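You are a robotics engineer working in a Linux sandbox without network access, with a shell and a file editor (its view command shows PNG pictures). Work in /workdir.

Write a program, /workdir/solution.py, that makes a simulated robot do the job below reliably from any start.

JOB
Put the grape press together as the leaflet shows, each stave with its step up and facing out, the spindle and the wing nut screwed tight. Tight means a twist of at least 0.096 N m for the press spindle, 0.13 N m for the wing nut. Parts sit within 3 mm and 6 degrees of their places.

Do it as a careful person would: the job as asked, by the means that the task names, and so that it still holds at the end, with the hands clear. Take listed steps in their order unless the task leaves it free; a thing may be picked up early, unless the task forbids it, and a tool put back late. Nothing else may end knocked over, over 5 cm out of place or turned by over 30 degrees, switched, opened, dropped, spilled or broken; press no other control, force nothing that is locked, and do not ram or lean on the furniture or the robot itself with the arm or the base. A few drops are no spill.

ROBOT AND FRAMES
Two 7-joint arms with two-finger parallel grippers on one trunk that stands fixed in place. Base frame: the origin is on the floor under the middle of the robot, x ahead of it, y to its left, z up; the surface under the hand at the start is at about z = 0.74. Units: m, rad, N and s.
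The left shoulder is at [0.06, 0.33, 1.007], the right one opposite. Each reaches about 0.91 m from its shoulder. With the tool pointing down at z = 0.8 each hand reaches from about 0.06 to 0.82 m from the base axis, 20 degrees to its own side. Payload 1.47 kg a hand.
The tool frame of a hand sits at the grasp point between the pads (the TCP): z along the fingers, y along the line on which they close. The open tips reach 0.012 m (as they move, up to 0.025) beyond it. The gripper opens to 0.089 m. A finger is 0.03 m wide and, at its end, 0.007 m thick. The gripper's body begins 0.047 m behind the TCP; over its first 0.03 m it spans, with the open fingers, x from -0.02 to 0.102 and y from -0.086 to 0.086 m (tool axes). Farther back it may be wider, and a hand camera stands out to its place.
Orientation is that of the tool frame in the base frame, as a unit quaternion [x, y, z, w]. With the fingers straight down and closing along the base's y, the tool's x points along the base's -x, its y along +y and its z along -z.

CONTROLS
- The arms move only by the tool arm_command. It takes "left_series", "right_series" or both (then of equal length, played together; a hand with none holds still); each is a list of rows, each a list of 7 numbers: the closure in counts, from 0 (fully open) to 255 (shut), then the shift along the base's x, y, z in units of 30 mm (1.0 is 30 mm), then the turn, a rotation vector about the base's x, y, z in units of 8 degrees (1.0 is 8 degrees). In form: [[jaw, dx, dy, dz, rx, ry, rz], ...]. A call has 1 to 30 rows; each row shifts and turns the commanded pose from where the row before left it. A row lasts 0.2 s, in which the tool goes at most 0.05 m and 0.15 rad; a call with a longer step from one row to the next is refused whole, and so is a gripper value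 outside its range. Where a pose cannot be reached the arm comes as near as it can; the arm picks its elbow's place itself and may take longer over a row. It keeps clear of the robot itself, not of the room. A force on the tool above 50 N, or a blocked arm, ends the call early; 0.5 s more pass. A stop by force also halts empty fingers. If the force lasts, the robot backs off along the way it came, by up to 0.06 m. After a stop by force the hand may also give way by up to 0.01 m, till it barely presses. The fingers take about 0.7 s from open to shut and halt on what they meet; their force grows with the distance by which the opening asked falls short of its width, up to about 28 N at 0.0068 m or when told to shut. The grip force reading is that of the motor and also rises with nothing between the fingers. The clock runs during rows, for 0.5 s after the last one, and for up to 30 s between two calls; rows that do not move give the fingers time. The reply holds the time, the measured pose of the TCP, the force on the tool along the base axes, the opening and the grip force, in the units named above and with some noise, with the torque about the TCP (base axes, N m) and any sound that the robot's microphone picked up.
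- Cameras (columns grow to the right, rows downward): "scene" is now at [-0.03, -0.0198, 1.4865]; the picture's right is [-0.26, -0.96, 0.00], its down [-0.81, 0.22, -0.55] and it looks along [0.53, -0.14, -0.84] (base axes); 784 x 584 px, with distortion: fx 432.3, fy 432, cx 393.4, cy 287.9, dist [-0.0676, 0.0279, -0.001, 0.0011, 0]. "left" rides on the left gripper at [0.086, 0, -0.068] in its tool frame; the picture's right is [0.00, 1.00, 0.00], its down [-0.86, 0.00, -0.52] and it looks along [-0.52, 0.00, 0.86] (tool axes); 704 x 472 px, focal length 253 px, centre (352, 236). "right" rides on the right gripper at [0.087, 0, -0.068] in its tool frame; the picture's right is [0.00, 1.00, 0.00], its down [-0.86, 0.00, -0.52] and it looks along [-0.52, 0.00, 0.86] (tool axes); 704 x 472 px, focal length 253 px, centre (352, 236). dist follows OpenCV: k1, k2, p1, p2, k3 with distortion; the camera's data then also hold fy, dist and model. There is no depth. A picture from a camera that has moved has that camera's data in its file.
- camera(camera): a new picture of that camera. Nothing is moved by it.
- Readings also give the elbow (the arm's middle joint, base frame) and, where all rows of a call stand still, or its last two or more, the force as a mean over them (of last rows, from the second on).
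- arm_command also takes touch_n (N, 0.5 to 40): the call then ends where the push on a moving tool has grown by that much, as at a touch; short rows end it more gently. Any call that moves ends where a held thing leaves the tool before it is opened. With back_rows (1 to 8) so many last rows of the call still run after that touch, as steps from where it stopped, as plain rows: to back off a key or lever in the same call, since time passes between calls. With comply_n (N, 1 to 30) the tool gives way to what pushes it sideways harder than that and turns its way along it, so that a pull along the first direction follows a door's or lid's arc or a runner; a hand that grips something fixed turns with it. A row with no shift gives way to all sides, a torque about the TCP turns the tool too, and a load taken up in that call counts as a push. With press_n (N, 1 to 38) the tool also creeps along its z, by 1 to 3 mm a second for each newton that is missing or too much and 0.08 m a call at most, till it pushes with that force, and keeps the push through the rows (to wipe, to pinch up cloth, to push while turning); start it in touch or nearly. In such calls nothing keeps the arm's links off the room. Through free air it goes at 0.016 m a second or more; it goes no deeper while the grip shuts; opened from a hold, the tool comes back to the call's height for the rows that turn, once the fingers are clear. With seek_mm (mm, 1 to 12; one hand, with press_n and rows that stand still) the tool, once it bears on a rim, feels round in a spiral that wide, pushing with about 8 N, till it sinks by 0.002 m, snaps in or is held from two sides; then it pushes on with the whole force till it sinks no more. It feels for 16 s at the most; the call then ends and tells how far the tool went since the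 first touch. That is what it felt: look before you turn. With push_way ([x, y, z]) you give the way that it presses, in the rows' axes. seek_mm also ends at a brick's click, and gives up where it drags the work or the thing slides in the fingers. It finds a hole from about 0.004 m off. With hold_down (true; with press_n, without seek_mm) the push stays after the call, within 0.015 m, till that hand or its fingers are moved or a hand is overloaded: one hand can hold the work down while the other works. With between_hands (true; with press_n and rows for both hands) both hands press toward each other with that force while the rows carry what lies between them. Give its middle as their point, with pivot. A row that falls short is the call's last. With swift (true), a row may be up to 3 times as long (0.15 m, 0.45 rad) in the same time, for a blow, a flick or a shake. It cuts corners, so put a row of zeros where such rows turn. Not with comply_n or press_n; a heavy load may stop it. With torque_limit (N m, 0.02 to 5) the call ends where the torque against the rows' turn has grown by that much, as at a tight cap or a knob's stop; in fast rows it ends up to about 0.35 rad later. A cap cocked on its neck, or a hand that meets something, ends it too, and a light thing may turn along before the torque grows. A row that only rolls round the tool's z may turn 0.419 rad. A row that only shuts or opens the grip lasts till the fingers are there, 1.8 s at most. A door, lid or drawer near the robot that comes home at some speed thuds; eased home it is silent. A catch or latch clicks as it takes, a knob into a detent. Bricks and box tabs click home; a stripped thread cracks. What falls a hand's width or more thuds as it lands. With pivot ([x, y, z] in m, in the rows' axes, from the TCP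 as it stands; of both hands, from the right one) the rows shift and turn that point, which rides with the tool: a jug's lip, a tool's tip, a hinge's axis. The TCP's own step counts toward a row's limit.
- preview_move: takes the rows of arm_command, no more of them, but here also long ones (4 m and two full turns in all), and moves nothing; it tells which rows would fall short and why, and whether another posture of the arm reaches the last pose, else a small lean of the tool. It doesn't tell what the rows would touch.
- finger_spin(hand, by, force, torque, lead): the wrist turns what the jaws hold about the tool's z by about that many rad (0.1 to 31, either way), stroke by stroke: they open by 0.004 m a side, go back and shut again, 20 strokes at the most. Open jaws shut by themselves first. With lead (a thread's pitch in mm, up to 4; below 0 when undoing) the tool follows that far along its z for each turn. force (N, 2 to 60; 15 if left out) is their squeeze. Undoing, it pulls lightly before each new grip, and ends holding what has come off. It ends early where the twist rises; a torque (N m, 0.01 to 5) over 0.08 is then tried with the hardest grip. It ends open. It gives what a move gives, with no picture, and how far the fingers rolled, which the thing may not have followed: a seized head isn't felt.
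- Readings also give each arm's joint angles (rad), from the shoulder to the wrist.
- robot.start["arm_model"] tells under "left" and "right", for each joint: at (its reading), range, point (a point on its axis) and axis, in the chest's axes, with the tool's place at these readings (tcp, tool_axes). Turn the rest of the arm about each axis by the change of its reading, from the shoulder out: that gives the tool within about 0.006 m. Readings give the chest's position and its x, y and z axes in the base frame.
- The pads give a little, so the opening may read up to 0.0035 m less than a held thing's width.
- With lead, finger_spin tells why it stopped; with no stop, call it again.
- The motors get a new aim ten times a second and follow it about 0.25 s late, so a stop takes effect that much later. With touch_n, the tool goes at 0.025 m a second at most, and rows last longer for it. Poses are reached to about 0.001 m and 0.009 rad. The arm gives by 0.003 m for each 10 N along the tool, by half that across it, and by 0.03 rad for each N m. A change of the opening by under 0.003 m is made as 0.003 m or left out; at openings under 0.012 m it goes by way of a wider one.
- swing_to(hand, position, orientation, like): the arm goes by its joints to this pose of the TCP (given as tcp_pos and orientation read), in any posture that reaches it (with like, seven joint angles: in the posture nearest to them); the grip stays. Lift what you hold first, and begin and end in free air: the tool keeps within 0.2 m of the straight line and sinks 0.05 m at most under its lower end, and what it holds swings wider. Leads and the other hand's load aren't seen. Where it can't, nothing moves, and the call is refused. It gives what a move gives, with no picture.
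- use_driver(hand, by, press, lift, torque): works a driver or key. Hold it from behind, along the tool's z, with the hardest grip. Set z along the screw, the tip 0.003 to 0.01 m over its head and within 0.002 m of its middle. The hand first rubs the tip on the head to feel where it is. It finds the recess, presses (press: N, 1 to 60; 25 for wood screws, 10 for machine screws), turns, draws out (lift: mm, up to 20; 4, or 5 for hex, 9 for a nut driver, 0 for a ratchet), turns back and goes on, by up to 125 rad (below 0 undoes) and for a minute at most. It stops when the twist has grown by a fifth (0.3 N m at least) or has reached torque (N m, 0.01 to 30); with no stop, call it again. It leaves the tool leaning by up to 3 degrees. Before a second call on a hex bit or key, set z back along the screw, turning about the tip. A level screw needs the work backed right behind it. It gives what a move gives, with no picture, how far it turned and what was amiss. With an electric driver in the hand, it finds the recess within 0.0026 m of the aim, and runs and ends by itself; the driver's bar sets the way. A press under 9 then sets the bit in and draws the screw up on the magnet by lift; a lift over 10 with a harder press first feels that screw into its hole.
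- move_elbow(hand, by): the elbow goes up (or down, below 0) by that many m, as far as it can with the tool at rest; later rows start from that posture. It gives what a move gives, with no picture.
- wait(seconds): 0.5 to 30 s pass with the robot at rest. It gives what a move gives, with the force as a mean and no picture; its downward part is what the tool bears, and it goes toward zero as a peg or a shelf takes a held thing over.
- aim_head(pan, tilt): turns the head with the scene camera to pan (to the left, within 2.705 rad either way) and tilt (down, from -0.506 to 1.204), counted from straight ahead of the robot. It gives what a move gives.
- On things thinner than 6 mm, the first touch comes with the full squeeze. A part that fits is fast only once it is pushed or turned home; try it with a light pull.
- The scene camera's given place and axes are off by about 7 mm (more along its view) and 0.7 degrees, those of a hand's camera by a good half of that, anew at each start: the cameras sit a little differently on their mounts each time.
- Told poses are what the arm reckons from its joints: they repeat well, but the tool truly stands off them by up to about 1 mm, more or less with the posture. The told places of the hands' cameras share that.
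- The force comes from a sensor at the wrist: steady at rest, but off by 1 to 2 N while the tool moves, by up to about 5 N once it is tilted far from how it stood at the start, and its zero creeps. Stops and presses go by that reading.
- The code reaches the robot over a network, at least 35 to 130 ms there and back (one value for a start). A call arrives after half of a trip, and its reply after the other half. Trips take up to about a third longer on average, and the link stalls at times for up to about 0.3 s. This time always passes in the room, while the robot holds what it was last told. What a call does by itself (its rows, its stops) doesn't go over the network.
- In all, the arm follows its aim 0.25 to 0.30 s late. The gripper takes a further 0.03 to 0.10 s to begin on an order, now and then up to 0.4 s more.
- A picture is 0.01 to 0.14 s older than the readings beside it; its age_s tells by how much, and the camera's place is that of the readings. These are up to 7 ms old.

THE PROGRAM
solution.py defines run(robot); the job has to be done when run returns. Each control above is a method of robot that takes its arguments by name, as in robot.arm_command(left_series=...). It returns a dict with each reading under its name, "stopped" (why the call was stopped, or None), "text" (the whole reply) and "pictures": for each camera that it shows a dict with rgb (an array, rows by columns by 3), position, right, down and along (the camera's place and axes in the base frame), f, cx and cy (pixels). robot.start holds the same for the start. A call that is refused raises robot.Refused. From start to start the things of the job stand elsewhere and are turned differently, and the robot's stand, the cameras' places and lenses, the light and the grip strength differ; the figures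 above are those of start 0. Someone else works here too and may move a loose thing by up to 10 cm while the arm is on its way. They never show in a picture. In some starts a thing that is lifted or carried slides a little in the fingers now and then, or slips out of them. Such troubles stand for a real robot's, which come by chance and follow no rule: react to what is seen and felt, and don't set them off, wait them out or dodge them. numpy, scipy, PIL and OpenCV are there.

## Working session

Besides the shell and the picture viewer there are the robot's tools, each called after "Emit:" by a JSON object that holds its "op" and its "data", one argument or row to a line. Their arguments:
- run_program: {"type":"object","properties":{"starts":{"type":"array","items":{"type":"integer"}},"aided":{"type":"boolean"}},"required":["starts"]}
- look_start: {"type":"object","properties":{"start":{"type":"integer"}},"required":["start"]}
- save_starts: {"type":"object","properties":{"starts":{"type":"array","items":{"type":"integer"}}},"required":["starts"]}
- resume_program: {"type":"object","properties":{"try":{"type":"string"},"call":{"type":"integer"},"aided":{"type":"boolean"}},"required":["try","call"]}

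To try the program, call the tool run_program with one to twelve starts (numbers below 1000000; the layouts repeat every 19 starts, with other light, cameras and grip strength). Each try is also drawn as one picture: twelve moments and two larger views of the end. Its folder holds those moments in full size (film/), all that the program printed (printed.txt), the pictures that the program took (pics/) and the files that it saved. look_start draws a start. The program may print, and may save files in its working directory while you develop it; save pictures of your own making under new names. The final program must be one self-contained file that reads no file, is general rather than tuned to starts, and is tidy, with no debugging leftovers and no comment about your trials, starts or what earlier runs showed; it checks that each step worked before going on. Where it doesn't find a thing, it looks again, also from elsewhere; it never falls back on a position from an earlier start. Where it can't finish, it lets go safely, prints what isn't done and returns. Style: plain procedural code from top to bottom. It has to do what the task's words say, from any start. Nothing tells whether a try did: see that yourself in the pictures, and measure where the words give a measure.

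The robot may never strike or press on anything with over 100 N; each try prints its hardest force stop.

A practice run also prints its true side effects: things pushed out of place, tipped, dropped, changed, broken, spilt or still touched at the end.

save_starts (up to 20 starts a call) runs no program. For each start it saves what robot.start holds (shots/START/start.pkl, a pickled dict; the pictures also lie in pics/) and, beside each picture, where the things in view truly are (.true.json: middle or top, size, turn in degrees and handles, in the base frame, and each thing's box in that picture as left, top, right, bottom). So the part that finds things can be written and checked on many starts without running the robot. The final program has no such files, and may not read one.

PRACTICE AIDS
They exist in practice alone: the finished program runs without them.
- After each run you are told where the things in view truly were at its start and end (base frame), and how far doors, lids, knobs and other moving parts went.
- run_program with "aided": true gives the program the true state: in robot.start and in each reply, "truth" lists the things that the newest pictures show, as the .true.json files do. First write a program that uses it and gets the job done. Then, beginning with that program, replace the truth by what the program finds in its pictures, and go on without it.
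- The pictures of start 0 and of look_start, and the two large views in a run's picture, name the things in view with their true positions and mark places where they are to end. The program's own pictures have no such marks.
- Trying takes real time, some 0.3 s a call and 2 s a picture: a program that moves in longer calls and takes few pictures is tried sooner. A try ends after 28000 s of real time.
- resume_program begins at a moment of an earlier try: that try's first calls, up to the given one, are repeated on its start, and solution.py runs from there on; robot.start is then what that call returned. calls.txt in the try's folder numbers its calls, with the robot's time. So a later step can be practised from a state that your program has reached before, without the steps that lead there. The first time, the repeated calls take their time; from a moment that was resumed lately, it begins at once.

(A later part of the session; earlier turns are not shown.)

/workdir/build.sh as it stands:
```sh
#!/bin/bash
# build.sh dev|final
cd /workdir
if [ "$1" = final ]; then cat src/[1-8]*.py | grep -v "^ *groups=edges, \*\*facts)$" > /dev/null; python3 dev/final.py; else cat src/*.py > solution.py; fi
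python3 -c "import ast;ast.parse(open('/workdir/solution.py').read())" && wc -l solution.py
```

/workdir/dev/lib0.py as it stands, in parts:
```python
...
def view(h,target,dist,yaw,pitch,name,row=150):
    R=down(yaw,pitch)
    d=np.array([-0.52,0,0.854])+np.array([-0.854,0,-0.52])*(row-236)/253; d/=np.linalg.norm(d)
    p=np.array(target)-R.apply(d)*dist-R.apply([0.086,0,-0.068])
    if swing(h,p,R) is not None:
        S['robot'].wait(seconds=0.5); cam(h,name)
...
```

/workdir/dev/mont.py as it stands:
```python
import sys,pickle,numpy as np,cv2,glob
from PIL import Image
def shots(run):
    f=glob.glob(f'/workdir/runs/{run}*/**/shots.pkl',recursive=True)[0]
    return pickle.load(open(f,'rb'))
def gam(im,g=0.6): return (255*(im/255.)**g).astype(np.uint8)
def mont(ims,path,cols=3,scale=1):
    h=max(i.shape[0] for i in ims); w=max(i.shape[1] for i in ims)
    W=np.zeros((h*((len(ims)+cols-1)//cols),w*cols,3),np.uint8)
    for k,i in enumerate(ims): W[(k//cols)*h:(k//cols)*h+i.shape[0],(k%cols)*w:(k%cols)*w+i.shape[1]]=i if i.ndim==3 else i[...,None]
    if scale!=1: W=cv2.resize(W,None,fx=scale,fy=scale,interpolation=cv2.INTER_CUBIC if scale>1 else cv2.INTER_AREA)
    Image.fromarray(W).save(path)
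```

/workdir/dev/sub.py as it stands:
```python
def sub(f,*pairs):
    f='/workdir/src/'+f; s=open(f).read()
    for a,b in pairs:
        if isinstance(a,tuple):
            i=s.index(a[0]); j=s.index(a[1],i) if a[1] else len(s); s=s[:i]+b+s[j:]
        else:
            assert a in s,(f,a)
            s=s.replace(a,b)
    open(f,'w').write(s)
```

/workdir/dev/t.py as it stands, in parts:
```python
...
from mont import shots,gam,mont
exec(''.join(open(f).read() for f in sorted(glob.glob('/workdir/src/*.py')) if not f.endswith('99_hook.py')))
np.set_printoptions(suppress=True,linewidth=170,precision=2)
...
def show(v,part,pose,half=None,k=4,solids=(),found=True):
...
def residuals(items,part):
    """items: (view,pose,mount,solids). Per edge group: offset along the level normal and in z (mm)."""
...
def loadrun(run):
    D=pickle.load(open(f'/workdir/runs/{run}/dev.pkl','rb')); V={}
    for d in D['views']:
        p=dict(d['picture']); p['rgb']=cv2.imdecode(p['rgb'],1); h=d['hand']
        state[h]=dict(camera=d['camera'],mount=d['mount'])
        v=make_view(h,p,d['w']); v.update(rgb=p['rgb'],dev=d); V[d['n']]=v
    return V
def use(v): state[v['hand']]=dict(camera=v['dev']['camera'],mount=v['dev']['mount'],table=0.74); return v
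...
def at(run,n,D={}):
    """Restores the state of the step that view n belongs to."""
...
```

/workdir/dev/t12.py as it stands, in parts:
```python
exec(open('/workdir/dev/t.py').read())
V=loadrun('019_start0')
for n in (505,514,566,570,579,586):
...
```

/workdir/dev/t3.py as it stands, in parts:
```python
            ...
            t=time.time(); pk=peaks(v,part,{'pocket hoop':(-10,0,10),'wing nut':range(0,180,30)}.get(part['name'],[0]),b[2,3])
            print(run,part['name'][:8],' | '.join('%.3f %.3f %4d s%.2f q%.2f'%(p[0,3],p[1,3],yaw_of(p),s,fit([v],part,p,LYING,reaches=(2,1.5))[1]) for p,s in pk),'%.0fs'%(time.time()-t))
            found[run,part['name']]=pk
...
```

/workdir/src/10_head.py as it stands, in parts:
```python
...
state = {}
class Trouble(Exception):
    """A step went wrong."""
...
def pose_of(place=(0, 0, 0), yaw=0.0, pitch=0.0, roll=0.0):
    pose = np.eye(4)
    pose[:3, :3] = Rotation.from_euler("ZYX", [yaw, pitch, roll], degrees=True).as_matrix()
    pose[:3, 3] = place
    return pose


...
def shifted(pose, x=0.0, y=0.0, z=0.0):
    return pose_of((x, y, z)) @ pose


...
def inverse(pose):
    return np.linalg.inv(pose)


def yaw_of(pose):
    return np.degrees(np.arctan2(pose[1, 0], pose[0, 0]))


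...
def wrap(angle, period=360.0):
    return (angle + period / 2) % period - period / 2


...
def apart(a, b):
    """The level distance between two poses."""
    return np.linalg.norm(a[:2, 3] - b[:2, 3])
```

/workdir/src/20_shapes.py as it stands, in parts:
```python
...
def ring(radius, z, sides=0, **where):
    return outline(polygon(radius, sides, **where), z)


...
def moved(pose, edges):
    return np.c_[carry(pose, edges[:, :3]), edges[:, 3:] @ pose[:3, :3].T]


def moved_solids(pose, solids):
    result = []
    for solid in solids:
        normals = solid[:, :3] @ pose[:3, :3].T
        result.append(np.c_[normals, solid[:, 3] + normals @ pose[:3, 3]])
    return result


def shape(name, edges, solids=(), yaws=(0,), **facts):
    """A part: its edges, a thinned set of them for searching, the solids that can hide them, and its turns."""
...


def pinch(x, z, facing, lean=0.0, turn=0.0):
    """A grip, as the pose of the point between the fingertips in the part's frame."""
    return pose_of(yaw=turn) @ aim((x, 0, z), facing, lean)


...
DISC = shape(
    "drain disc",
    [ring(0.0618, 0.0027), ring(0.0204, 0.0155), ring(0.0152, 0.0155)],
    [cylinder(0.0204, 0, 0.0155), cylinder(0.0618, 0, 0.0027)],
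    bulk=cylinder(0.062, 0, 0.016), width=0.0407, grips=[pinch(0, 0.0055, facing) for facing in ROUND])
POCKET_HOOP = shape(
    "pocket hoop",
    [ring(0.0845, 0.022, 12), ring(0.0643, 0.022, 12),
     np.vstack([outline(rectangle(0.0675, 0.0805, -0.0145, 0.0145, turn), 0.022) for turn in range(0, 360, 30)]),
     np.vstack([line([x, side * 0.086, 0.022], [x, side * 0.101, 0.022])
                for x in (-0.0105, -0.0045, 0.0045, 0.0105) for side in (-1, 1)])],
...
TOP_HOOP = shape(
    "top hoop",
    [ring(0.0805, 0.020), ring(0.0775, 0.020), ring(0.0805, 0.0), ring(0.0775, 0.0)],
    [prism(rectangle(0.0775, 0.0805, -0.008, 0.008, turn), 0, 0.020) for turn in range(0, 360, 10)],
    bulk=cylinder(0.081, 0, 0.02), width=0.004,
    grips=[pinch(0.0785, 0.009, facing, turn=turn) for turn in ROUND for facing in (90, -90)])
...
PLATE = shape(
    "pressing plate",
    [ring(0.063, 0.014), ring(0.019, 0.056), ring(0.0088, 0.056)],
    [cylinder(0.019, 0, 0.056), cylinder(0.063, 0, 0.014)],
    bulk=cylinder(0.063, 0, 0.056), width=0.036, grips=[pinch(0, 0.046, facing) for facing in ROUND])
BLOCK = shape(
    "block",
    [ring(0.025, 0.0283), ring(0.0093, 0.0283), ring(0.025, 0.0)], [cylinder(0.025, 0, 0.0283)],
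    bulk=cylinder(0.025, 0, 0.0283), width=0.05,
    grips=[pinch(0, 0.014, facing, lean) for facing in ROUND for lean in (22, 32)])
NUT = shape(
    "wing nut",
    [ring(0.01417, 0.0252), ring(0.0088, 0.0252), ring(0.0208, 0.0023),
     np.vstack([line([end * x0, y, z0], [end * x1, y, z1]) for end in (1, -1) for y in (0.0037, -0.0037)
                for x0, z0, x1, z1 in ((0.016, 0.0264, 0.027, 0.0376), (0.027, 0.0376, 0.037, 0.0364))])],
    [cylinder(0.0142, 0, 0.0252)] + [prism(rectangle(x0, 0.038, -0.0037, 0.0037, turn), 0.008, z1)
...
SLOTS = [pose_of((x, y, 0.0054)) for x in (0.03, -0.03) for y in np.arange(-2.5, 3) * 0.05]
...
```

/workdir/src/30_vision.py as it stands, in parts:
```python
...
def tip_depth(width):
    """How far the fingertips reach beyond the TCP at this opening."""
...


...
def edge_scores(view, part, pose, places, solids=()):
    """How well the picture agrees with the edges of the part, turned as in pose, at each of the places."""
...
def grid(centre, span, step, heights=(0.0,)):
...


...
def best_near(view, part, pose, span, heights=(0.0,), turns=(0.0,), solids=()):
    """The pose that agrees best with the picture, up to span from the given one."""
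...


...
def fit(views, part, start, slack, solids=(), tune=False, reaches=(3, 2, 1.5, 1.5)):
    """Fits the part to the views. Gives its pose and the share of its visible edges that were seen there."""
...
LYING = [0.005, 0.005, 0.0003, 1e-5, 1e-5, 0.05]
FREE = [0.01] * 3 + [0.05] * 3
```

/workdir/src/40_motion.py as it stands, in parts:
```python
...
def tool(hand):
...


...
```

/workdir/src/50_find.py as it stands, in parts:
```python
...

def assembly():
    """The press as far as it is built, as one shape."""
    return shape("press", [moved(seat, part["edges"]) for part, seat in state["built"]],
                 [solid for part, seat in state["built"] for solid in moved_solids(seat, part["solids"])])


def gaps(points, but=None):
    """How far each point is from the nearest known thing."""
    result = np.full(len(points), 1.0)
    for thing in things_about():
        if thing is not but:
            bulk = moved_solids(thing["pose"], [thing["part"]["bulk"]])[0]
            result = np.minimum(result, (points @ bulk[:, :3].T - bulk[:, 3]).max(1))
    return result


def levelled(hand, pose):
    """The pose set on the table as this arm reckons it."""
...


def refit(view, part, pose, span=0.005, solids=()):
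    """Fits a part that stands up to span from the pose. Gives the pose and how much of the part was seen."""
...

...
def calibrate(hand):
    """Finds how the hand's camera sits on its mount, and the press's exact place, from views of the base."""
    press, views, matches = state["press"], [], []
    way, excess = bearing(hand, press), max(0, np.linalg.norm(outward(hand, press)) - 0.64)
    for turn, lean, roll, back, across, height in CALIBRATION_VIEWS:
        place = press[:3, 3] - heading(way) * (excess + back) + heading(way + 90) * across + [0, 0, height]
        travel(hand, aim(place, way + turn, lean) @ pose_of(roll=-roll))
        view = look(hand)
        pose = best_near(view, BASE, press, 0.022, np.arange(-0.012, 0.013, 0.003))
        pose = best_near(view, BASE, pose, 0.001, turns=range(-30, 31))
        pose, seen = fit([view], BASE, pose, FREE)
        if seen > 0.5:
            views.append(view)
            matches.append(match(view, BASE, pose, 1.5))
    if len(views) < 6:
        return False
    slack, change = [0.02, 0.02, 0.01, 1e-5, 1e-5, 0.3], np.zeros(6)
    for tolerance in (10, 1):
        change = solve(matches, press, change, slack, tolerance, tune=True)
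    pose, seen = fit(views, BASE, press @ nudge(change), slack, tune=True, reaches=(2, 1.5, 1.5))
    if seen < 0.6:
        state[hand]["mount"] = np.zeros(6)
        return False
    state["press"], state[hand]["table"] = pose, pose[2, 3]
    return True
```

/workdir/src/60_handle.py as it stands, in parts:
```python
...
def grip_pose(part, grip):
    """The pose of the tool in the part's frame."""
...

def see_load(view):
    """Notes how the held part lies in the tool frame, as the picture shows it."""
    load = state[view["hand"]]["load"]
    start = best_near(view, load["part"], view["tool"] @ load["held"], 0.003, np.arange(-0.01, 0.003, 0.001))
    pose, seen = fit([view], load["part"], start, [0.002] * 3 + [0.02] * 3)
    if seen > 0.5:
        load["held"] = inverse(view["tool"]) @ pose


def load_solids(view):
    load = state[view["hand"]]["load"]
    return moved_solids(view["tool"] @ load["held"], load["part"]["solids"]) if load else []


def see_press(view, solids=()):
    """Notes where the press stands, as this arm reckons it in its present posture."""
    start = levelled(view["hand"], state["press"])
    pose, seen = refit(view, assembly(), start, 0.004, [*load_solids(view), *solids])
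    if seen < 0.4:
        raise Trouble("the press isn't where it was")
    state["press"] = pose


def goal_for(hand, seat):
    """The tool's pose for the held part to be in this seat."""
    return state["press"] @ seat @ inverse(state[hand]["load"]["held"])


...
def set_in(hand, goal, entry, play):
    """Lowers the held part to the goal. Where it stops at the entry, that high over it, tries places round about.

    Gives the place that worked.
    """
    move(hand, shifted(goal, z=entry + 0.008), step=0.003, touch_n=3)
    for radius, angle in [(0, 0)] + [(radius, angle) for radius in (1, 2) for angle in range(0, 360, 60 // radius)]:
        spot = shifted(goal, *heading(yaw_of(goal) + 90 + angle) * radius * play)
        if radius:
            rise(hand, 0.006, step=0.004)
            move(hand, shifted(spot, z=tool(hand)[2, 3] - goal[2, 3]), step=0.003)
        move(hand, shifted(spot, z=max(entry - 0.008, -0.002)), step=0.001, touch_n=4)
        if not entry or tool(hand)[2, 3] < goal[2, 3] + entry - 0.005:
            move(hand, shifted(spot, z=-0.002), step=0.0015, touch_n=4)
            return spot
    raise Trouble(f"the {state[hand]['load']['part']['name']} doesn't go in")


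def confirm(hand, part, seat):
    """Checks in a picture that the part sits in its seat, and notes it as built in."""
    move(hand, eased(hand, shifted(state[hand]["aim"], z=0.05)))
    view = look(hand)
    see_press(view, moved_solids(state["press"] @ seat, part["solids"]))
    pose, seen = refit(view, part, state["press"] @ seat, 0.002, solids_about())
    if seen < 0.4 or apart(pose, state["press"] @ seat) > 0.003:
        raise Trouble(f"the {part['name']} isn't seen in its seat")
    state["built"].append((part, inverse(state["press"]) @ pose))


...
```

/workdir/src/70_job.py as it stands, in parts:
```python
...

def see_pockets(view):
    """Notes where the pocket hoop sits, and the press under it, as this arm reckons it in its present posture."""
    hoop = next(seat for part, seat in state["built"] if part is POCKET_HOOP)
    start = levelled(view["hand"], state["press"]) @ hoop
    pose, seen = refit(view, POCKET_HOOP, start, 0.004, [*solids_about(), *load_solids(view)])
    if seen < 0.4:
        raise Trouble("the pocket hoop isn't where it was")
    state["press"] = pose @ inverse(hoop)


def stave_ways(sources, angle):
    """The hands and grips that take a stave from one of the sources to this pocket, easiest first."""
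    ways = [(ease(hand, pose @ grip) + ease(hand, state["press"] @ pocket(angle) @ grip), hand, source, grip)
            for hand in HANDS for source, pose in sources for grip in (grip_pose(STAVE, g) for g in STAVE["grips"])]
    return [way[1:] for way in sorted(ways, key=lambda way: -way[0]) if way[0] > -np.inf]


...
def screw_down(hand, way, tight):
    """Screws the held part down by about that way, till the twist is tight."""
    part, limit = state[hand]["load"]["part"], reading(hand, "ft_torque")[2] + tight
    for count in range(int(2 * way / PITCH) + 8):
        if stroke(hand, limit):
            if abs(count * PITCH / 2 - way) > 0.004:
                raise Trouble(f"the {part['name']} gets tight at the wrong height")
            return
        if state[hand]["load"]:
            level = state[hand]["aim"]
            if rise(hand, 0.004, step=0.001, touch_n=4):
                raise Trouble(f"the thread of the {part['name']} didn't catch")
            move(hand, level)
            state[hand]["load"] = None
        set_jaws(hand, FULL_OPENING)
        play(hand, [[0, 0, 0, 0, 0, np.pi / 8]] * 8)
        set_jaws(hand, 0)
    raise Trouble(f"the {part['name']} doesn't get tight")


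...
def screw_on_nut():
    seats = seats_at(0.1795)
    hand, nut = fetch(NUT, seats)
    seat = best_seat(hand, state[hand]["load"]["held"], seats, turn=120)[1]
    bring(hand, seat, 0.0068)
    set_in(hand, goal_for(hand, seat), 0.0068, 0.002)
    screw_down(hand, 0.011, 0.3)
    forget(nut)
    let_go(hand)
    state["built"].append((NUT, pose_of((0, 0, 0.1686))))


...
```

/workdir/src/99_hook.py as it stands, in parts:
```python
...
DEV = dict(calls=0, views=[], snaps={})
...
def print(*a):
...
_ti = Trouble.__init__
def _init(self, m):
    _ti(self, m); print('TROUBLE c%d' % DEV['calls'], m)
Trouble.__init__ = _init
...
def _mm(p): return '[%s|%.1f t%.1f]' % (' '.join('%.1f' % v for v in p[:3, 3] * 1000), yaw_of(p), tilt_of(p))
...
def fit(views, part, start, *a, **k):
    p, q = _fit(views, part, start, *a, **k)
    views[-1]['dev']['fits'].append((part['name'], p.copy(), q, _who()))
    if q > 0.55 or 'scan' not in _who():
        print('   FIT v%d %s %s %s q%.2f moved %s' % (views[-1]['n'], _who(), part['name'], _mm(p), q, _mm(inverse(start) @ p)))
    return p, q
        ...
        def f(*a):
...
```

View /tmp/a.png

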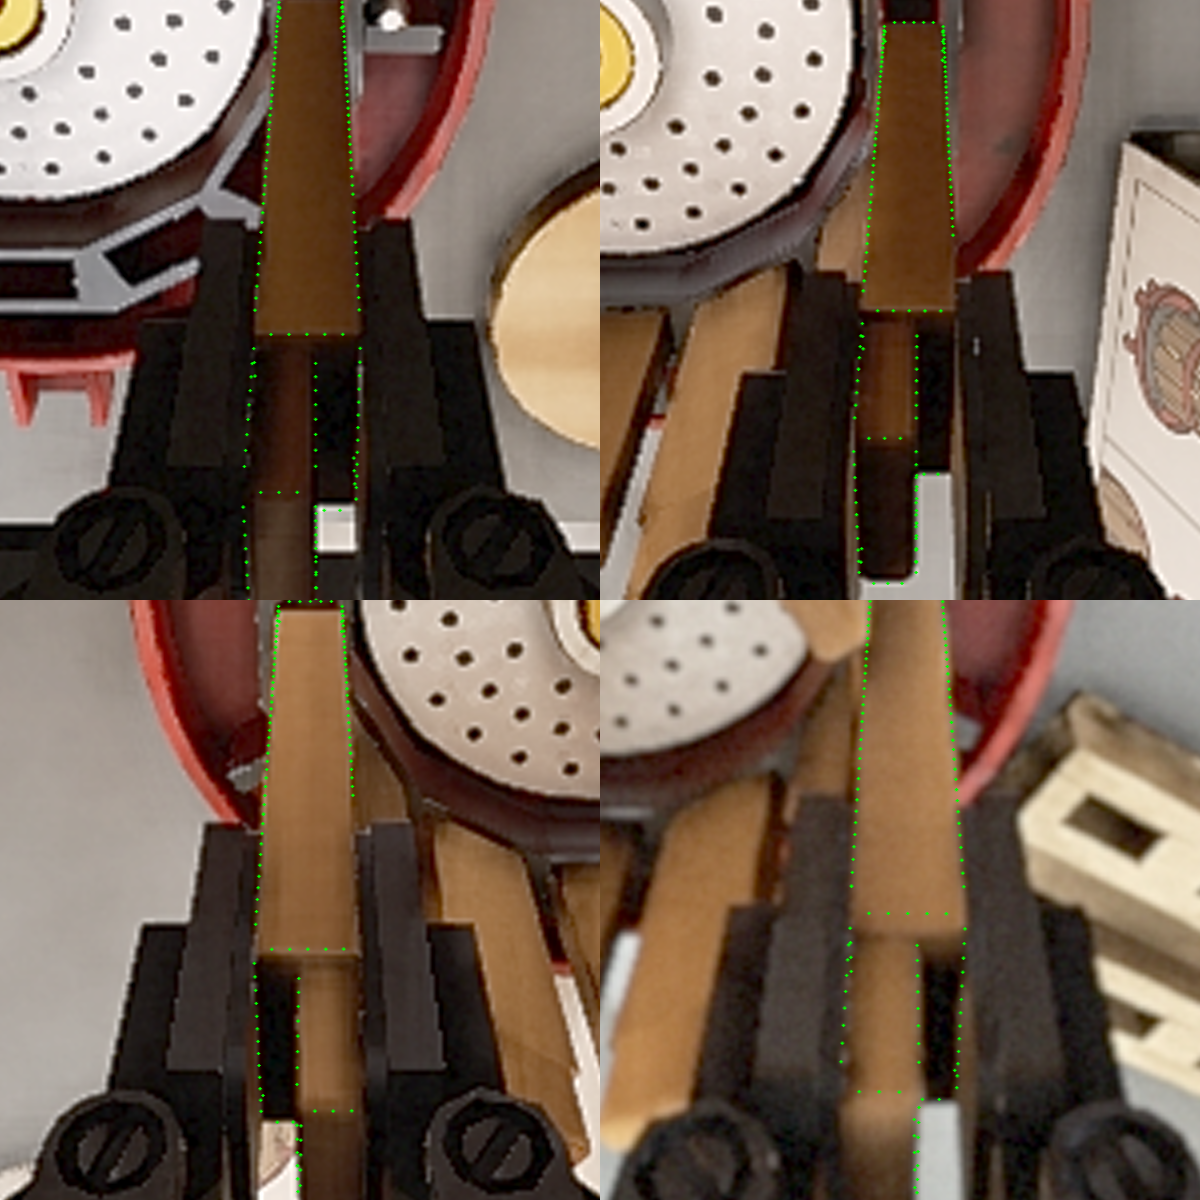

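```bash
cd /workdir && cat > dev/t13.py <<'EOF'
exec(open('/workdir/dev/t.py').read())
for run in ('020_start57','020_start66'):
    V=loadrun(run)
    for n,v in V.items():
        F=v['dev']['fits']
        if F and F[0][0]=='stave rack' and 'sight' in v['dev']['who']:
            r=F[0][1]; s=F[1][1]; slot=min(SLOTS,key=lambda S:apart(r@S,s))
            print(n,v['hand'][0],'yaw %.0f'%yaw_of(v['tool']),'rack',r[:3,3]*1e3,'%.1f q%.2f'%(yaw_of(r),F[0][2]),'stave-in-slot',(inverse(r@slot)@s)[:2,3]*1e3,'q%.2f'%F[1][2],end=' | ')
        if F and 'stand_stave' in v['dev']['who']:
            at(run,n); p=F[0][1]
            a,q=refit(v,assembly(),levelled(v['hand'],state['press']),.004)
            hoop=next(seat for part, seat in state["built"] if part is POCKET_HOOP); a=a@hoop
            print('hoop',p[:2,3]*1e3,'%.1f'%wrap(yaw_of(p),180),'asm',a[:2,3]*1e3,'%.1f q%.2f'%(wrap(yaw_of(a),180),q))
    print('mounts',state['left']['mount']*1e3,state['right']['mount']*1e3)
EOF
python3 dev/t13.py; grep -E "FIT.*calibrate" runs/020_start57/log.txt | cut -c1-120 | sed -n '9p;18p'
```

```text
113 r yaw -92 rack [565.16 102.01 740.35] 177.8 q0.94 stave-in-slot [0.02 0.2 ] q0.81 | hoop [ 511.49 -188.87] 0.2 asm [ 511.54 -188.88] 0.2 q0.84
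166 r yaw -92 rack [565.69 101.94 740.25] 177.8 q0.93 stave-in-slot [-0.11  0.3 ] q0.93 | hoop [ 511.67 -188.75] 0.1 asm [ 511.7  -188.75] 0.1 q0.82
192 r yaw -92 rack [565.59 102.34 739.99] 177.8 q0.97 stave-in-slot [0.06 0.31] q0.85 | hoop [ 511.61 -189.1 ] -0.0 asm [ 511.58 -189.09] 0.0 q0.82
212 r yaw -92 rack [565.45 101.74 740.21] 177.8 q0.95 stave-in-slot [0.26 0.27] q0.85 | hoop [ 512.15 -189.23] -0.0 asm [ 512.01 -189.3 ] -0.0 q0.84
232 r yaw -92 rack [565.39 102.29 739.84] 177.8 q0.98 stave-in-slot [0.22 0.22] q0.87 | hoop [ 512.85 -189.5 ] -0.2 asm [ 512.62 -189.64] -0.3 q0.84
273 r yaw -92 rack [565.39 101.87 740.15] 177.7 q0.92 stave-in-slot [0.13 0.01] q0.87 | hoop [ 512.57 -189.53] -0.3 asm [ 512.49 -189.64] -0.3 q0.82
294 l yaw -92 rack [564.27 101.53 740.31] 178.0 q0.87 stave-in-slot [ 0.24 -0.43] q0.78 | hoop [ 511.6  -189.84] -0.4 asm [ 511.56 -189.53] -0.1 q0.68
315 r yaw 88 rack [565.26 101.27 739.76] 177.9 q0.94 stave-in-slot [0.21 0.05] q0.83 | hoop [ 512.47 -189.55] -0.3 asm [ 512.26 -189.31] -0.2 q0.77
383 r yaw 88 rack [565.08 101.1  739.74] 177.8 q0.93 stave-in-slot [0.17 0.37] q0.83 | hoop [ 512.71 -189.88] -0.2 asm [ 512.74 -189.55] -0.1 q0.75
404 l yaw -92 rack [564.06 101.17 740.27] 178.1 q0.90 stave-in-slot [-0.04  0.05] q0.68 | hoop [ 511.23 -189.81] 0.3 asm [ 511.1  -189.25] 0.2 q0.66
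424 l yaw -92 rack [564.04 101.71 740.58] 178.2 q0.93 stave-in-slot [0.06 0.55] q0.80 | hoop [ 511.19 -189.66] -0.0 asm [ 510.95 -189.28] 0.1 q0.67
444 l yaw -92 rack [563.95 101.41 740.66] 178.2 q0.95 stave-in-slot [0.01 0.02] q0.73 | hoop [ 512.   -191.74] -2.2 asm [ 510.94 -189.22] -0.0 q0.63
522 l yaw -92 rack [563.89 101.38 740.65] 178.2 q0.96 stave-in-slot [0.29 0.08] q0.65 | hoop [ 511.16 -189.7 ] 0.5 asm [ 512.02 -188.02] -1.6 q0.45
mounts [-1.41  0.06  1.12  0.39  2.23 -3.13] [ 0.62  3.42 -7.76 -2.46  7.06  2.06]
136 l yaw -101 rack [624.36 255.35 741.23] 169.2 q0.90 stave-in-slot [-0.49  0.82] q0.72 | hoop [460.55 -41.64] -0.8 asm [460.55 -41.69] -0.8 q0.81
156 l yaw -101 rack [623.98 254.71 741.26] 169.3 q0.90 stave-in-slot [ 0.01 -0.4 ] q0.87 | hoop [460.38 -41.95] -0.8 asm [460.37 -41.97] -0.8 q0.80
194 l yaw -101 rack [623.98 255.5  740.78] 169.2 q0.92 stave-in-slot [0.37 0.22] q0.89 | hoop [460.03 -41.59] -0.8 asm [460.01 -41.71] -0.8 q0.76
214 l yaw -101 rack [623.87 255.16 740.87] 169.2 q0.91 stave-in-slot [0.05 0.11] q0.88 | hoop [460.11 -41.56] -0.7 asm [459.93 -41.59] -0.8 q0.78
246 l yaw -101 rack [623.33 255.72 740.65] 169.2 q0.91 stave-in-slot [0.34 0.93] q0.85 | hoop [460.08 -41.96] -0.6 asm [459.84 -42.06] -0.8 q0.80
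266 l yaw 79 rack [623.67 254.87 740.58] 169.3 q0.93 stave-in-slot [0.03 0.02] q0.93 | hoop [459.91 -41.45] -0.5 asm [460.24 -41.41] -0.6 q0.69
292 l yaw -101 rack [624.07 255.97 740.77] 169.2 q0.94 stave-in-slot [0.35 0.54] q0.91 | hoop [460.3  -41.82] -0.6 asm [460.3  -41.87] -1.1 q0.78
312 l yaw -101 rack [623.89 255.72 740.93] 169.2 q0.93 stave-in-slot [ 0.28 -0.1 ] q0.86 | hoop [459.94 -42.01] -0.5 asm [459.95 -42.35] -0.9 q0.64
332 l yaw -101 rack [623.26 255.66 740.57] 169.2 q0.91 stave-in-slot [ 0.13 -0.06] q0.90 | hoop [460.23 -42.24] -0.5 asm [460.07 -42.43] -0.9 q0.65
352 l yaw -101 rack [623.76 255.91 740.78] 169.2 q0.94 stave-in-slot [0.08 0.12] q0.81 | hoop [460.04 -42.31] -0.5 asm [459.98 -42.42] -1.0 q0.63
372 l yaw -101 rack [623.31 255.86 740.7 ] 169.2 q0.97 stave-in-slot [ 0.37 -0.06] q0.75 | hoop [459.84 -42.35] -0.7 asm [459.62 -42.09] -1.1 q0.69
392 l yaw -101 rack [623.37 255.53 740.65] 169.3 q0.98 stave-in-slot [-0.11  0.08] q0.81 | hoop [460.18 -42.34] -0.0 asm [460.16 -41.7 ] -1.4 q0.70
mounts [-4.2  -0.07  5.23 -1.61 -2.45 -3.8 ] [-2.28  2.62 -5.74  4.96 -8.33  5.57]
   FIT v30 get_ready/calibrate press base [511.9 -189.5 740.4|-0.1 t0.0] q0.91 moved [-0.1 0.1 -0.1|0.1 t0.0]
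   FIT v57 get_ready/calibrate press base [511.0 -189.4 739.9|0.2 t0.0] q0.84 moved [0.0 0.0 -0.2|0.0 t0.0]
```

```bash
cd /workdir && cat > dev/t13.py <<'EOF'
exec(open('/workdir/dev/t.py').read())
ims=[]
for run in ('020_start66','020_start57'):
    V=loadrun(run)
    for n,v in V.items():
        F=[f for f in v['dev']['fits'] if f[0]=='top hoop' and ('see_load' in f[3] or 'confirm' in f[3])]
        if not F: continue
        use(v); p=F[0][1]; tip=v['tool']@pose_of((0,0,tip_depth(.004)))
        if 'see_load' in F[0][3]:
            for t in (-4,-2,0,2,4):
                pv=tip@pose_of(roll=t)@inverse(tip)@p
                pp,q=fit([v],TOP_HOOP,pv,[.003]*3+[.05]*3); e=inverse(tip)@pp
                print(run,n,t,'q%.2f'%q,'centre in tip frame',e[:3,3]*1e3,'axis',np.degrees(e[:2,2]))
        ims.append(cv2.resize(show(v,TOP_HOOP,p,k=640),(640,640)))
cv2.imwrite('/tmp/a.png',np.vstack([np.hstack(ims[:2]),np.hstack(ims[2:])])[...,::-1])
EOF
python3 dev/t13.py;  grep -B3 -A5 "SET top" runs/020_start66/log.txt | cut -c1-150
```

```text
020_start66 427 -4 q0.34 centre in tip frame [ -2.42 -76.79  21.68] axis [-0.18 -5.04]
020_start66 427 -2 q0.37 centre in tip frame [ -2.25 -77.65  19.4 ] axis [ 0.06 -3.26]
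020_start66 427 0 q0.49 centre in tip frame [ -1.84 -78.27  16.4 ] axis [-0.33 -1.27]
020_start66 427 2 q0.39 centre in tip frame [ -2.23 -79.07  14.11] axis [0.3  0.58]
020_start66 427 4 q0.34 centre in tip frame [ -2.25 -79.72  10.97] axis [0.91 2.59]
020_start57 552 -4 q0.34 centre in tip frame [ -1.21 -78.98  21.37] axis [-1.57 -4.35]
020_start57 552 -2 q0.38 centre in tip frame [ -1.16 -80.    18.83] axis [-1.12 -2.25]
020_start57 552 0 q0.74 centre in tip frame [ -1.2  -80.95  17.03] axis [-0.61 -0.3 ]
020_start57 552 2 q0.57 centre in tip frame [ -0.82 -80.9   16.19] axis [-1.28  0.5 ]
020_start57 552 4 q0.38 centre in tip frame [ -1.1  -82.36  13.17] axis [-1.11  4.11]
 c428 783 l put_on/set_in [406.3 14.6 927.9|-136.5 t0.2] F[-0.3, -0.3, -2.7] T[0.16, 0.08, -0.02] w4.5 
 c429 788 l put_on/set_in [406.4 14.9 912.6|-136.5 t0.2] F[-0.2, 0.2, -2.7] T[0.09, 0.07, -0.02] w4.5 
 c430 789 l put_on/set_in [406.4 15.1 910.9|-136.5 t0.2] F[-0.3, 0.0, -2.6] T[0.12, 0.07, -0.01] w4.5 
  SET top hoop left calls 3 off [-0.6 -0.  -0.5] learnt [-0.6 -0.4  0. ]
 c431 791 l let_go/set_jaws [406.8 14.7 910.9|-136.5 t0.2] F[-0.2, -0.2, 0.5] T[0.0, -0.09, -0.03] w14.7 
 c432 792 l let_go/rise [405.7 14.7 935.5|-136.5 t0.2] F[-0.2, 0.1, -0.4] T[-0.03, -0.05, -0.03] w14.7 
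 c433 794 l put_on/confirm [406.7 15.2 985.4|-136.5 t0.2] F[-0.1, -0.3, -0.2] T[0.02, -0.04, -0.02] w14.7 
   FIT v434 see_press/refit press [460.2 -42.1 740.9|-1.5 t0.0] q0.77 moved [0.1 0.0 0.0|-0.0 t0.0]
   FIT v434 confirm/refit top hoop [458.5 -42.1 867.1|-46.5 t0.0] q0.82 moved [0.2 0.2 -0.0|-0.0 t0.0]
```

View /tmp/a.png

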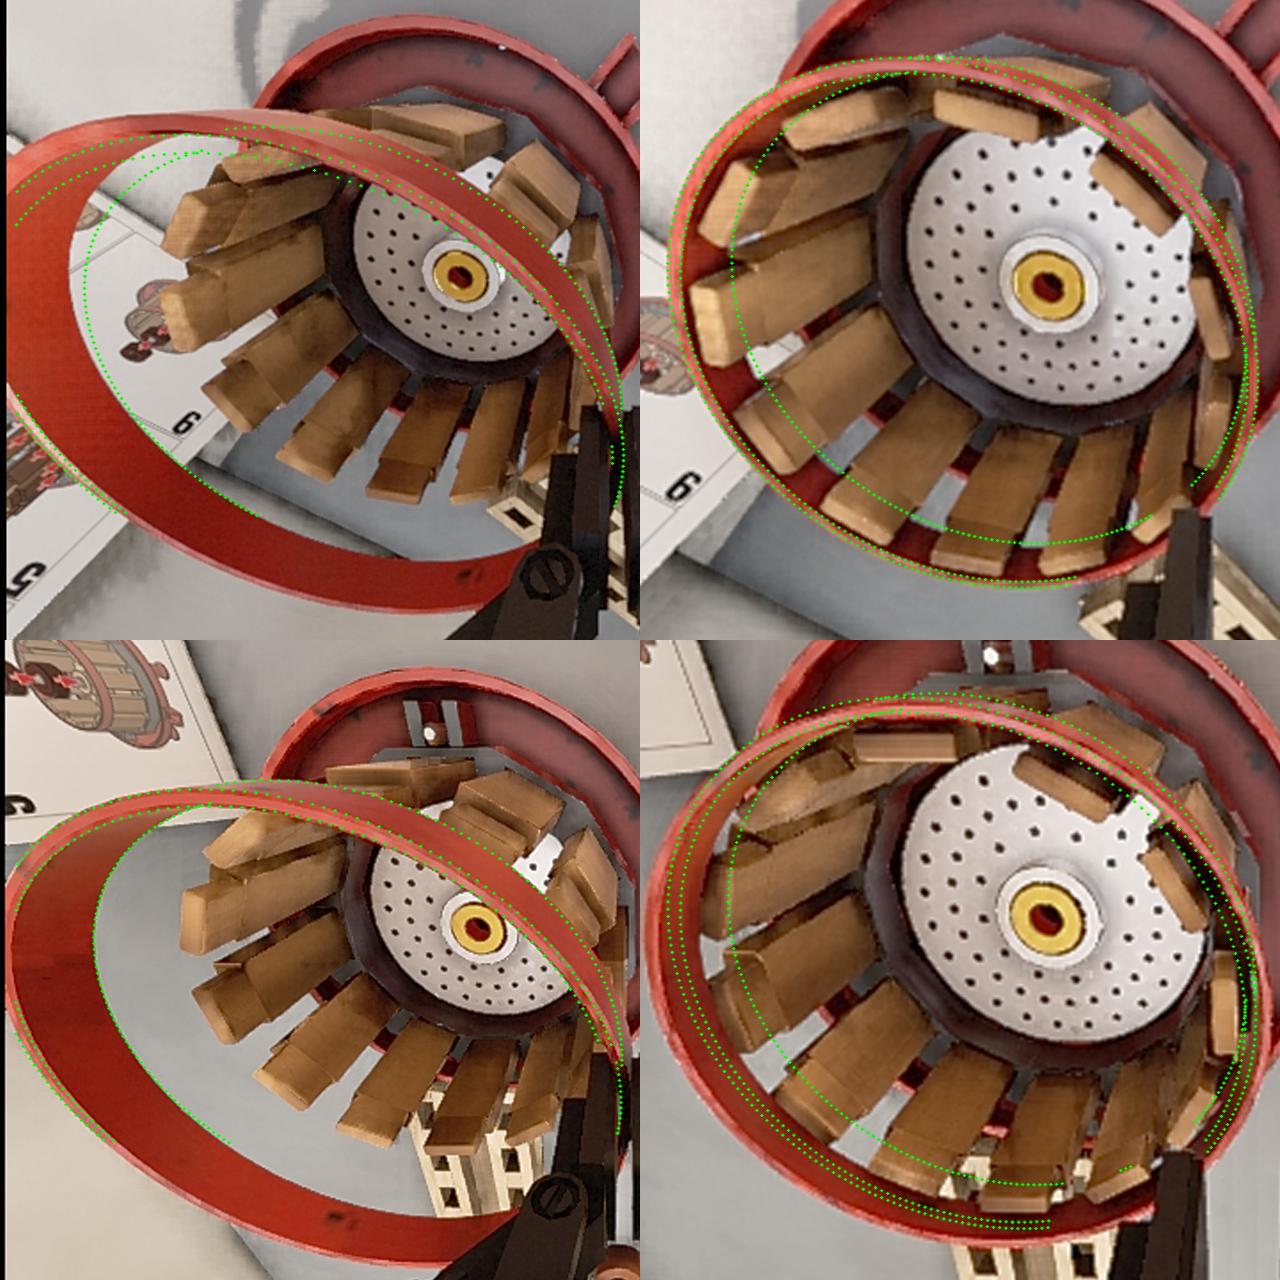

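```bash
cd /workdir && cat > dev/t13.py <<'EOF'
exec(open('/workdir/dev/t.py').read())
import itertools
for run in ('020_start66','020_start57','019_start0'):
    V=loadrun(run)
    for n,v in V.items():
        F=[f for f in v['dev']['fits'] if f[0]=='top hoop' and ('see_load' in f[3] or 'in_hand' in f[3] or 'confirm' in f[3])]
        if not F: continue
        use(v); p=F[0][1]; tip=v['tool']@pose_of((0,0,tip_depth(.004)))
        res=[]
        if 'confirm' not in F[0][3]:
            e=inverse(tip)@p; e0=pose_of((0,np.sign(e[1,3])*.0785,.009))@np.diag([1,-1,-1,1.])
            for r,pt in itertools.product(range(-6,7,1),range(-4,5,1)):
                pv=tip@pose_of(roll=r,pitch=pt)@e0
                pl=grid(pv[:3,3],.004,.001,np.arange(-.012,.004,.001)); s=edge_scores(v,TOP_HOOP,pv,pl); res.append((s.max(),shifted(pv,*(pl[s.argmax()]-pv[:3,3]))))
            ref=tip
        else:
            for r,pt in itertools.product(range(-8,9,1),range(-8,9,1)):
                pv=p@pose_of(roll=r,pitch=pt)
                pl=grid(pv[:3,3],.010,.0015,np.arange(-.002,.012,.0015)); s=edge_scores(v,TOP_HOOP,pv,pl); res.append((s.max(),shifted(pv,*(pl[s.argmax()]-pv[:3,3]))))
            ref=np.eye(4)
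        res.sort(key=lambda r:-r[0])
        for s,pv in res[:3]:
            pp,q=fit([v],TOP_HOOP,pv,[.003]*3+[.05]*3); e=inverse(ref)@pp
            print(run,n,'s%.2f q%.2f'%(s,q),'centre',e[:3,3]*1e3,'axis',np.degrees(e[:2,2]))
        pp,q=fit([v],TOP_HOOP,res[0][1],[.003]*3+[.05]*3); residuals([(v,pp,v['dev']['mount'],())],TOP_HOOP) if run=='020_start66' else 0
EOF
python3 dev/t13.py
```

```text
020_start66 427 s0.51 q0.84 centre [  1.32 -78.32  14.18] axis [-0.78 -2.21]
020_start66 427 s0.51 q0.60 centre [  1.43 -81.01  15.88] axis [ 0.16 -2.34]
020_start66 427 s0.50 q0.83 centre [  1.34 -78.31  14.13] axis [-0.75 -2.25]
0 p0 [80.47  2.1  20.  ] out,z [ 0.03 -0.23] n 94 vis 101 close 0.87 mad 0.25
1 p0 [77.47  2.1  20.  ] out,z [-0.08 -0.04] n 84 vis 87 close 0.68 mad 0.36
2 p0 [80.47  2.1   0.  ] out,z [0.19 1.56] n 64 vis 64 close 0.69 mad 0.29
3 p0 [77.47  2.1   0.  ] out,z [ 0.03 -0.02] n 80 vis 80 close 0.99 mad 0.17
020_start66 434 s0.64 q0.74 centre [458.58 -42.22 866.9 ] axis [-0.24 -0.22]
020_start66 434 s0.63 q0.73 centre [458.58 -42.19 866.88] axis [-0.2 -0.1]
020_start66 434 s0.63 q0.75 centre [458.56 -42.21 866.92] axis [-0.23 -0.22]
0 p0 [80.47  2.1  20.  ] out,z [0.03 0.18] n 208 vis 211 close 0.79 mad 0.26
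1 p0 [77.47  2.1  20.  ] out,z [-0.06 -0.1 ] n 202 vis 202 close 0.91 mad 0.20
2 p0 [80.47  2.1   0.  ] out,z [0.05 1.7 ] n 62 vis 62 close 0.87 mad 0.27
3 p0 [77.47  2.1   0.  ] out,z [-0.22  1.82] n 108 vis 165 close 0.33 mad 0.42
020_start57 552 s0.57 q0.44 centre [ -2.6  -80.66  16.2 ] axis [ 0.2  -1.51]
020_start57 552 s0.55 q0.81 centre [ -0.78 -77.62  12.64] axis [-0.63 -1.54]
020_start57 552 s0.55 q0.75 centre [ -0.94 -77.41  12.94] axis [-0.35 -2.21]
020_start57 559 s0.72 q0.77 centre [ 507.06 -189.71  874.9 ] axis [-6.66  0.4 ]
020_start57 559 s0.72 q0.77 centre [ 507.06 -189.7   874.89] axis [-6.71  0.44]
020_start57 559 s0.71 q0.78 centre [ 507.05 -189.72  874.89] axis [-6.7  0.4]
019_start0 414 s0.51 q0.61 centre [ -2.05 -77.64  11.62] axis [ 1.42 -2.18]
019_start0 414 s0.50 q0.77 centre [ -1.31 -77.99  11.74] axis [-0.28 -1.17]
019_start0 414 s0.50 q0.78 centre [ -1.29 -77.98  11.72] axis [-0.23 -1.17]
019_start0 421 s0.63 q0.72 centre [ 511.06 -191.61  865.74] axis [-0.27  0.29]
019_start0 421 s0.62 q0.73 centre [ 511.05 -191.61  865.78] axis [-0.24  0.31]
019_start0 421 s0.62 q0.73 centre [ 511.05 -191.61  865.76] axis [-0.25  0.31]
```

```bash
cd /workdir && cat > /tmp/ed.py <<'EOF'
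import sys; sys.path.insert(0,'/workdir/dev')
from sub import sub
sub('20_shapes.py',
 ('''def pinch(x, z,''','''def joined(name, members):
    """One shape of several parts, each with its pose."""
    return shape(name, [moved(pose, part["edges"]) for part, pose in members],
                 [solid for part, pose in members for solid in moved_solids(pose, part["solids"])])


def pinch(x, z,'''),
 ('ring(0.0805, 0.0), ring(0.0775, 0.0)]','ring(0.0805, 0.0015), ring(0.0775, 0.0005)]'))
sub('50_find.py',
 (('def assembly():','def gaps'),''),
 ('state["press"], state[hand]["table"] = pose, pose[2, 3]','state["press"] = pose\n    state[hand].update(press=pose, table=pose[2, 3])'))
sub('60_handle.py',
 (('def see_load(view):','def load_solids'),'''def see_load(view):
    """Notes how far the held part has slid and sagged in the fingers."""
    load = state[view["hand"]]["load"]
    tips = view["tool"] @ pose_of((0, 0, tip_depth(load["part"]["width"])))
    lie = inverse(tips) @ view["tool"] @ load["held"]
    held, sags = joined("load", [(load["part"], lie)]), (0, 2) if abs(lie[1, 3]) > 0.03 else (0,)
    starts = [shifted(tips, z=-slide) @ pose_of(roll=sag * np.sign(lie[1, 3]))
              for slide in np.arange(0, 0.017, 0.002) for sag in sags]
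    pose, seen = max((fit([view], held, start, PINCHED) for start in starts), key=lambda found: found[1])
    if seen > 0.55:
        load["held"] = inverse(view["tool"]) @ pose @ lie


'''),
 (('    start = levelled(view["hand"], state["press"])','def goal_for'),'''    arm, press, solids = state[view["hand"]], joined("press", state["built"]), [*load_solids(view), *solids]
    start = best_near(view, press, levelled(view["hand"], arm["press"]), 0.003, solids=solids)
    pose, seen = fit([view], press, start, [*LYING[:5], 0.003 if len(state["built"]) > 2 else 1e-5], solids)
    if seen < 0.4:
        raise Trouble("the press isn't where it was")
    state["press"] = arm["press"] = pose


'''),
 ('step=0.0015, touch_n=4)\n            return spot','step=0.0015, touch_n=7)\n            return spot'),
 ('if seen < 0.4 or apart','if seen < 0.5 or apart'))
sub('30_vision.py',('FREE = [','PINCHED = [0.001, 0.0005, 0.002, 0.015, 0.005, 0.01]\nFREE = ['))
sub('70_job.py',
 (('def see_pockets','def stave_ways'),''),('see_pockets(','see_press('),
 ('''            level = state[hand]["aim"]
''','''            level = shifted(state[hand]["aim"], z=(tool(hand) - state[hand]["aim"])[2, 3])
'''),('screw_down(hand, 0.011, 0.3)','screw_down(hand, 0.012, 0.3)'))
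sub('99_hook.py',("    _ti(self, m); print('TROUBLE c%d' % DEV['calls'], m)","    _ti(self, m); print('TROUBLE c%d' % DEV['calls'], m, *([_mm(tool(state['last']))] if 'slipped' in m else []))"))
EOF
python3 /tmp/ed.py && ./build.sh dev && cat > dev/t13.py <<'EOF'
exec(open('/workdir/dev/t.py').read())
for run in ('020_start66','020_start57','020_start21'):
    V=loadrun(run)
    for n,v in V.items():
        F=[f for f in v['dev']['fits'] if 'see_load' in f[3]]
        if not F or n>200 and '21' in run: continue
        at(run,n); part=[p for p in (DISC,POCKET_HOOP,TOP_HOOP,PLATE,BLOCK,NUT) if p['name']==F[0][0]][0]
        old=inverse(v['tool'])@F[0][1]
        held=min((inverse(grip_pose(part,g)) for g in part['grips']),key=lambda h:abs(h-old).sum())
        state[v['hand']]['load']=load=dict(part=part,held=held)
        t=time.time(); _f=fit; Q=[]
        def fit(*a,**k):
            r=_f(*a,**k); Q.append(r[1]); return r
        see_load(v); fit=_f
        print(run,n,part['name'],'old',(old-held)[:3,3]*1e3,'new',(load['held']-held)[:3,3]*1e3,'rot',np.degrees(Rotation.from_matrix((load['held']@inverse(held))[:3,:3]).as_rotvec()),'q%.2f'%max(Q),'%.1fs'%(time.time()-t))
EOF
python3 dev/t13.py
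```

```text
1188 solution.py
020_start66 102 drain disc old [ 0.52  0.13 -1.17] new [ 0.57  0.15 -1.21] rot [-0.06  0.05 -0.  ] q0.72 0.1s
020_start66 123 pocket hoop old [0.64 0.48 0.52] new [0.59 0.48 0.42] rot [-0.06  0.32 -0.13] q0.73 0.5s
020_start66 427 top hoop old [-2.23  0.18  7.88] new [0.81 0.53 5.46] rot [-3.02 -0.15  0.23] q0.69 0.8s
020_start66 510 pressing plate old [-0.2   0.63  0.46] new [-0.21  0.62  0.43] rot [-0.29  0.08 -0.  ] q0.77 0.1s
020_start66 532 block old [ 0.5  -1.01 -0.43] new [ 0.27 -0.47  0.01] rot [-0.12 -0.04 -0.03] q0.78 0.1s
020_start66 553 block old [ 0.58 -0.68  0.39] new [ 0.59 -0.53  0.42] rot [ 0.06 -0.01  0.02] q0.85 0.1s
020_start66 573 wing nut old [-0.14 -0.83  1.22] new [-0.28 -0.46  1.23] rot [-0.04  0.24  0.17] q0.82 0.1s
020_start57 77 drain disc old [-0.2   0.4   0.95] new [-0.21  0.4   0.97] rot [-0.58  0.27  0.  ] q0.93 0.1s
020_start57 101 pocket hoop old [-0.55  0.52  0.65] new [-0.53  0.49  0.64] rot [0.19 0.04 0.11] q0.84 0.5s
020_start57 552 top hoop old [-1.22 -2.59  8.12] new [-0.73  1.03  3.82] rot [-1.81  0.58 -0.24] q0.87 0.8s
020_start57 659 pressing plate old [-1.15  0.46  1.18] new [-1.21  0.45  1.11] rot [-0.09  0.3  -0.  ] q0.88 0.1s
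020_start57 681 block old [ 4.74 -0.17  0.3 ] new [0. 0. 0.] rot [-0.  0.  0.] q0.38 0.1s
020_start57 701 block old [ 1.64 -0.42 -0.05] new [ 1.52 -0.34 -0.04] rot [0.32 0.16 0.09] q0.85 0.1s
020_start57 725 wing nut old [-1.38  0.81  6.18] new [-1.1   0.65  5.72] rot [-0.1   0.29 -0.09] q0.88 0.1s
020_start21 83 drain disc old [-0.32 -0.29 -0.61] new [-0.28 -0.31 -0.6 ] rot [-0.48 -0.67 -0.  ] q0.68 0.1s
020_start21 104 pocket hoop old [-0.07  0.02 -0.06] new [-0.14  0.07 -0.08] rot [-0.03  0.33  0.04] q0.80 0.6s
020_start21 182 pocket hoop old [-0.19  0.08 -0.1 ] new [-0.18  0.06 -0.1 ] rot [ 0.01  0.13 -0.  ] q0.77 0.6s
```

```bash
cd /workdir && cat > /tmp/ed.py <<'EOF'
import sys; sys.path.insert(0,'/workdir/dev')
from sub import sub
sub('60_handle.py',
 (('    starts = [shifted(tips','    pose, seen = max('),'''    starts = [tips @ pose_of((x, 0, z), roll=sag * np.sign(lie[1, 3]))
              for x in np.arange(-2, 3) * 0.0025 for z in np.arange(7) * 0.0025 for sag in sags]
'''))
EOF
python3 /tmp/ed.py && ./build.sh dev && python3 dev/t13.py | cut -c1-150 | grep -v 020_start21
```

```text
1188 solution.py
020_start66 102 drain disc old [ 0.52  0.13 -1.17] new [-0.29  0.53 -0.3 ] rot [-0.6 -0.1  0. ] q0.72 0.4s
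020_start66 123 pocket hoop old [0.64 0.48 0.52] new [0.59 0.48 0.42] rot [-0.06  0.32 -0.13] q0.73 2.0s
020_start66 427 top hoop old [-2.23  0.18  7.88] new [0.75 0.31 5.75] rot [-2.18  0.6   0.17] q0.68 3.3s
020_start66 510 pressing plate old [-0.2   0.63  0.46] new [-0.21  0.62  0.43] rot [-0.29  0.08 -0.  ] q0.77 0.4s
020_start66 532 block old [ 0.5  -1.01 -0.43] new [ 0.27 -0.48 -0.  ] rot [-0.06 -0.05 -0.02] q0.79 0.3s
020_start66 553 block old [ 0.58 -0.68  0.39] new [ 0.59 -0.53  0.42] rot [ 0.06 -0.01  0.02] q0.85 0.3s
020_start66 573 wing nut old [-0.14 -0.83  1.22] new [-0.28 -0.46  1.23] rot [-0.04  0.24  0.17] q0.82 0.3s
020_start57 77 drain disc old [-0.2   0.4   0.95] new [-0.21  0.4   0.97] rot [-0.58  0.27  0.  ] q0.93 0.4s
020_start57 101 pocket hoop old [-0.55  0.52  0.65] new [-0.53  0.49  0.64] rot [0.19 0.04 0.11] q0.84 2.1s
020_start57 552 top hoop old [-1.22 -2.59  8.12] new [-0.81  1.22  3.58] rot [-2.17  0.2  -0.24] q0.77 3.2s
020_start57 659 pressing plate old [-1.15  0.46  1.18] new [-1.24  0.45  1.2 ] rot [-0.11  0.35 -0.  ] q0.88 0.4s
020_start57 681 block old [ 4.74 -0.17  0.3 ] new [ 3.96 -0.07  0.76] rot [ 0.24 -0.03  0.07] q0.78 0.3s
020_start57 701 block old [ 1.64 -0.42 -0.05] new [ 3.16 -0.3  -1.04] rot [-0.08 -0.01 -0.02] q0.85 0.3s
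020_start57 725 wing nut old [-1.38  0.81  6.18] new [-1.17  0.67  5.79] rot [-0.15  0.28 -0.1 ] q0.89 0.3s
```

```bash
cd /workdir && cat > /tmp/ed.py <<'EOF'
import sys; sys.path.insert(0,'/workdir/dev')
from sub import sub
sub('60_handle.py',
 ('''    pose, seen = max((fit([view], held, start, PINCHED) for start in starts), key=lambda found: found[1])
''','''    pose, seen = max((fit([view], held, start, PINCHED) for start in starts),
                     key=lambda found: found[1] - 10 * np.linalg.norm((found[0] - tips)[:3, 3]))
'''))
sub('99_hook.py',("    views[-1]['dev']['fits'].append","    if part['name'] == 'load': return p, q\n    views[-1]['dev']['fits'].append"))
EOF
python3 /tmp/ed.py && ./build.sh dev
```

```text
1190 solution.py
```

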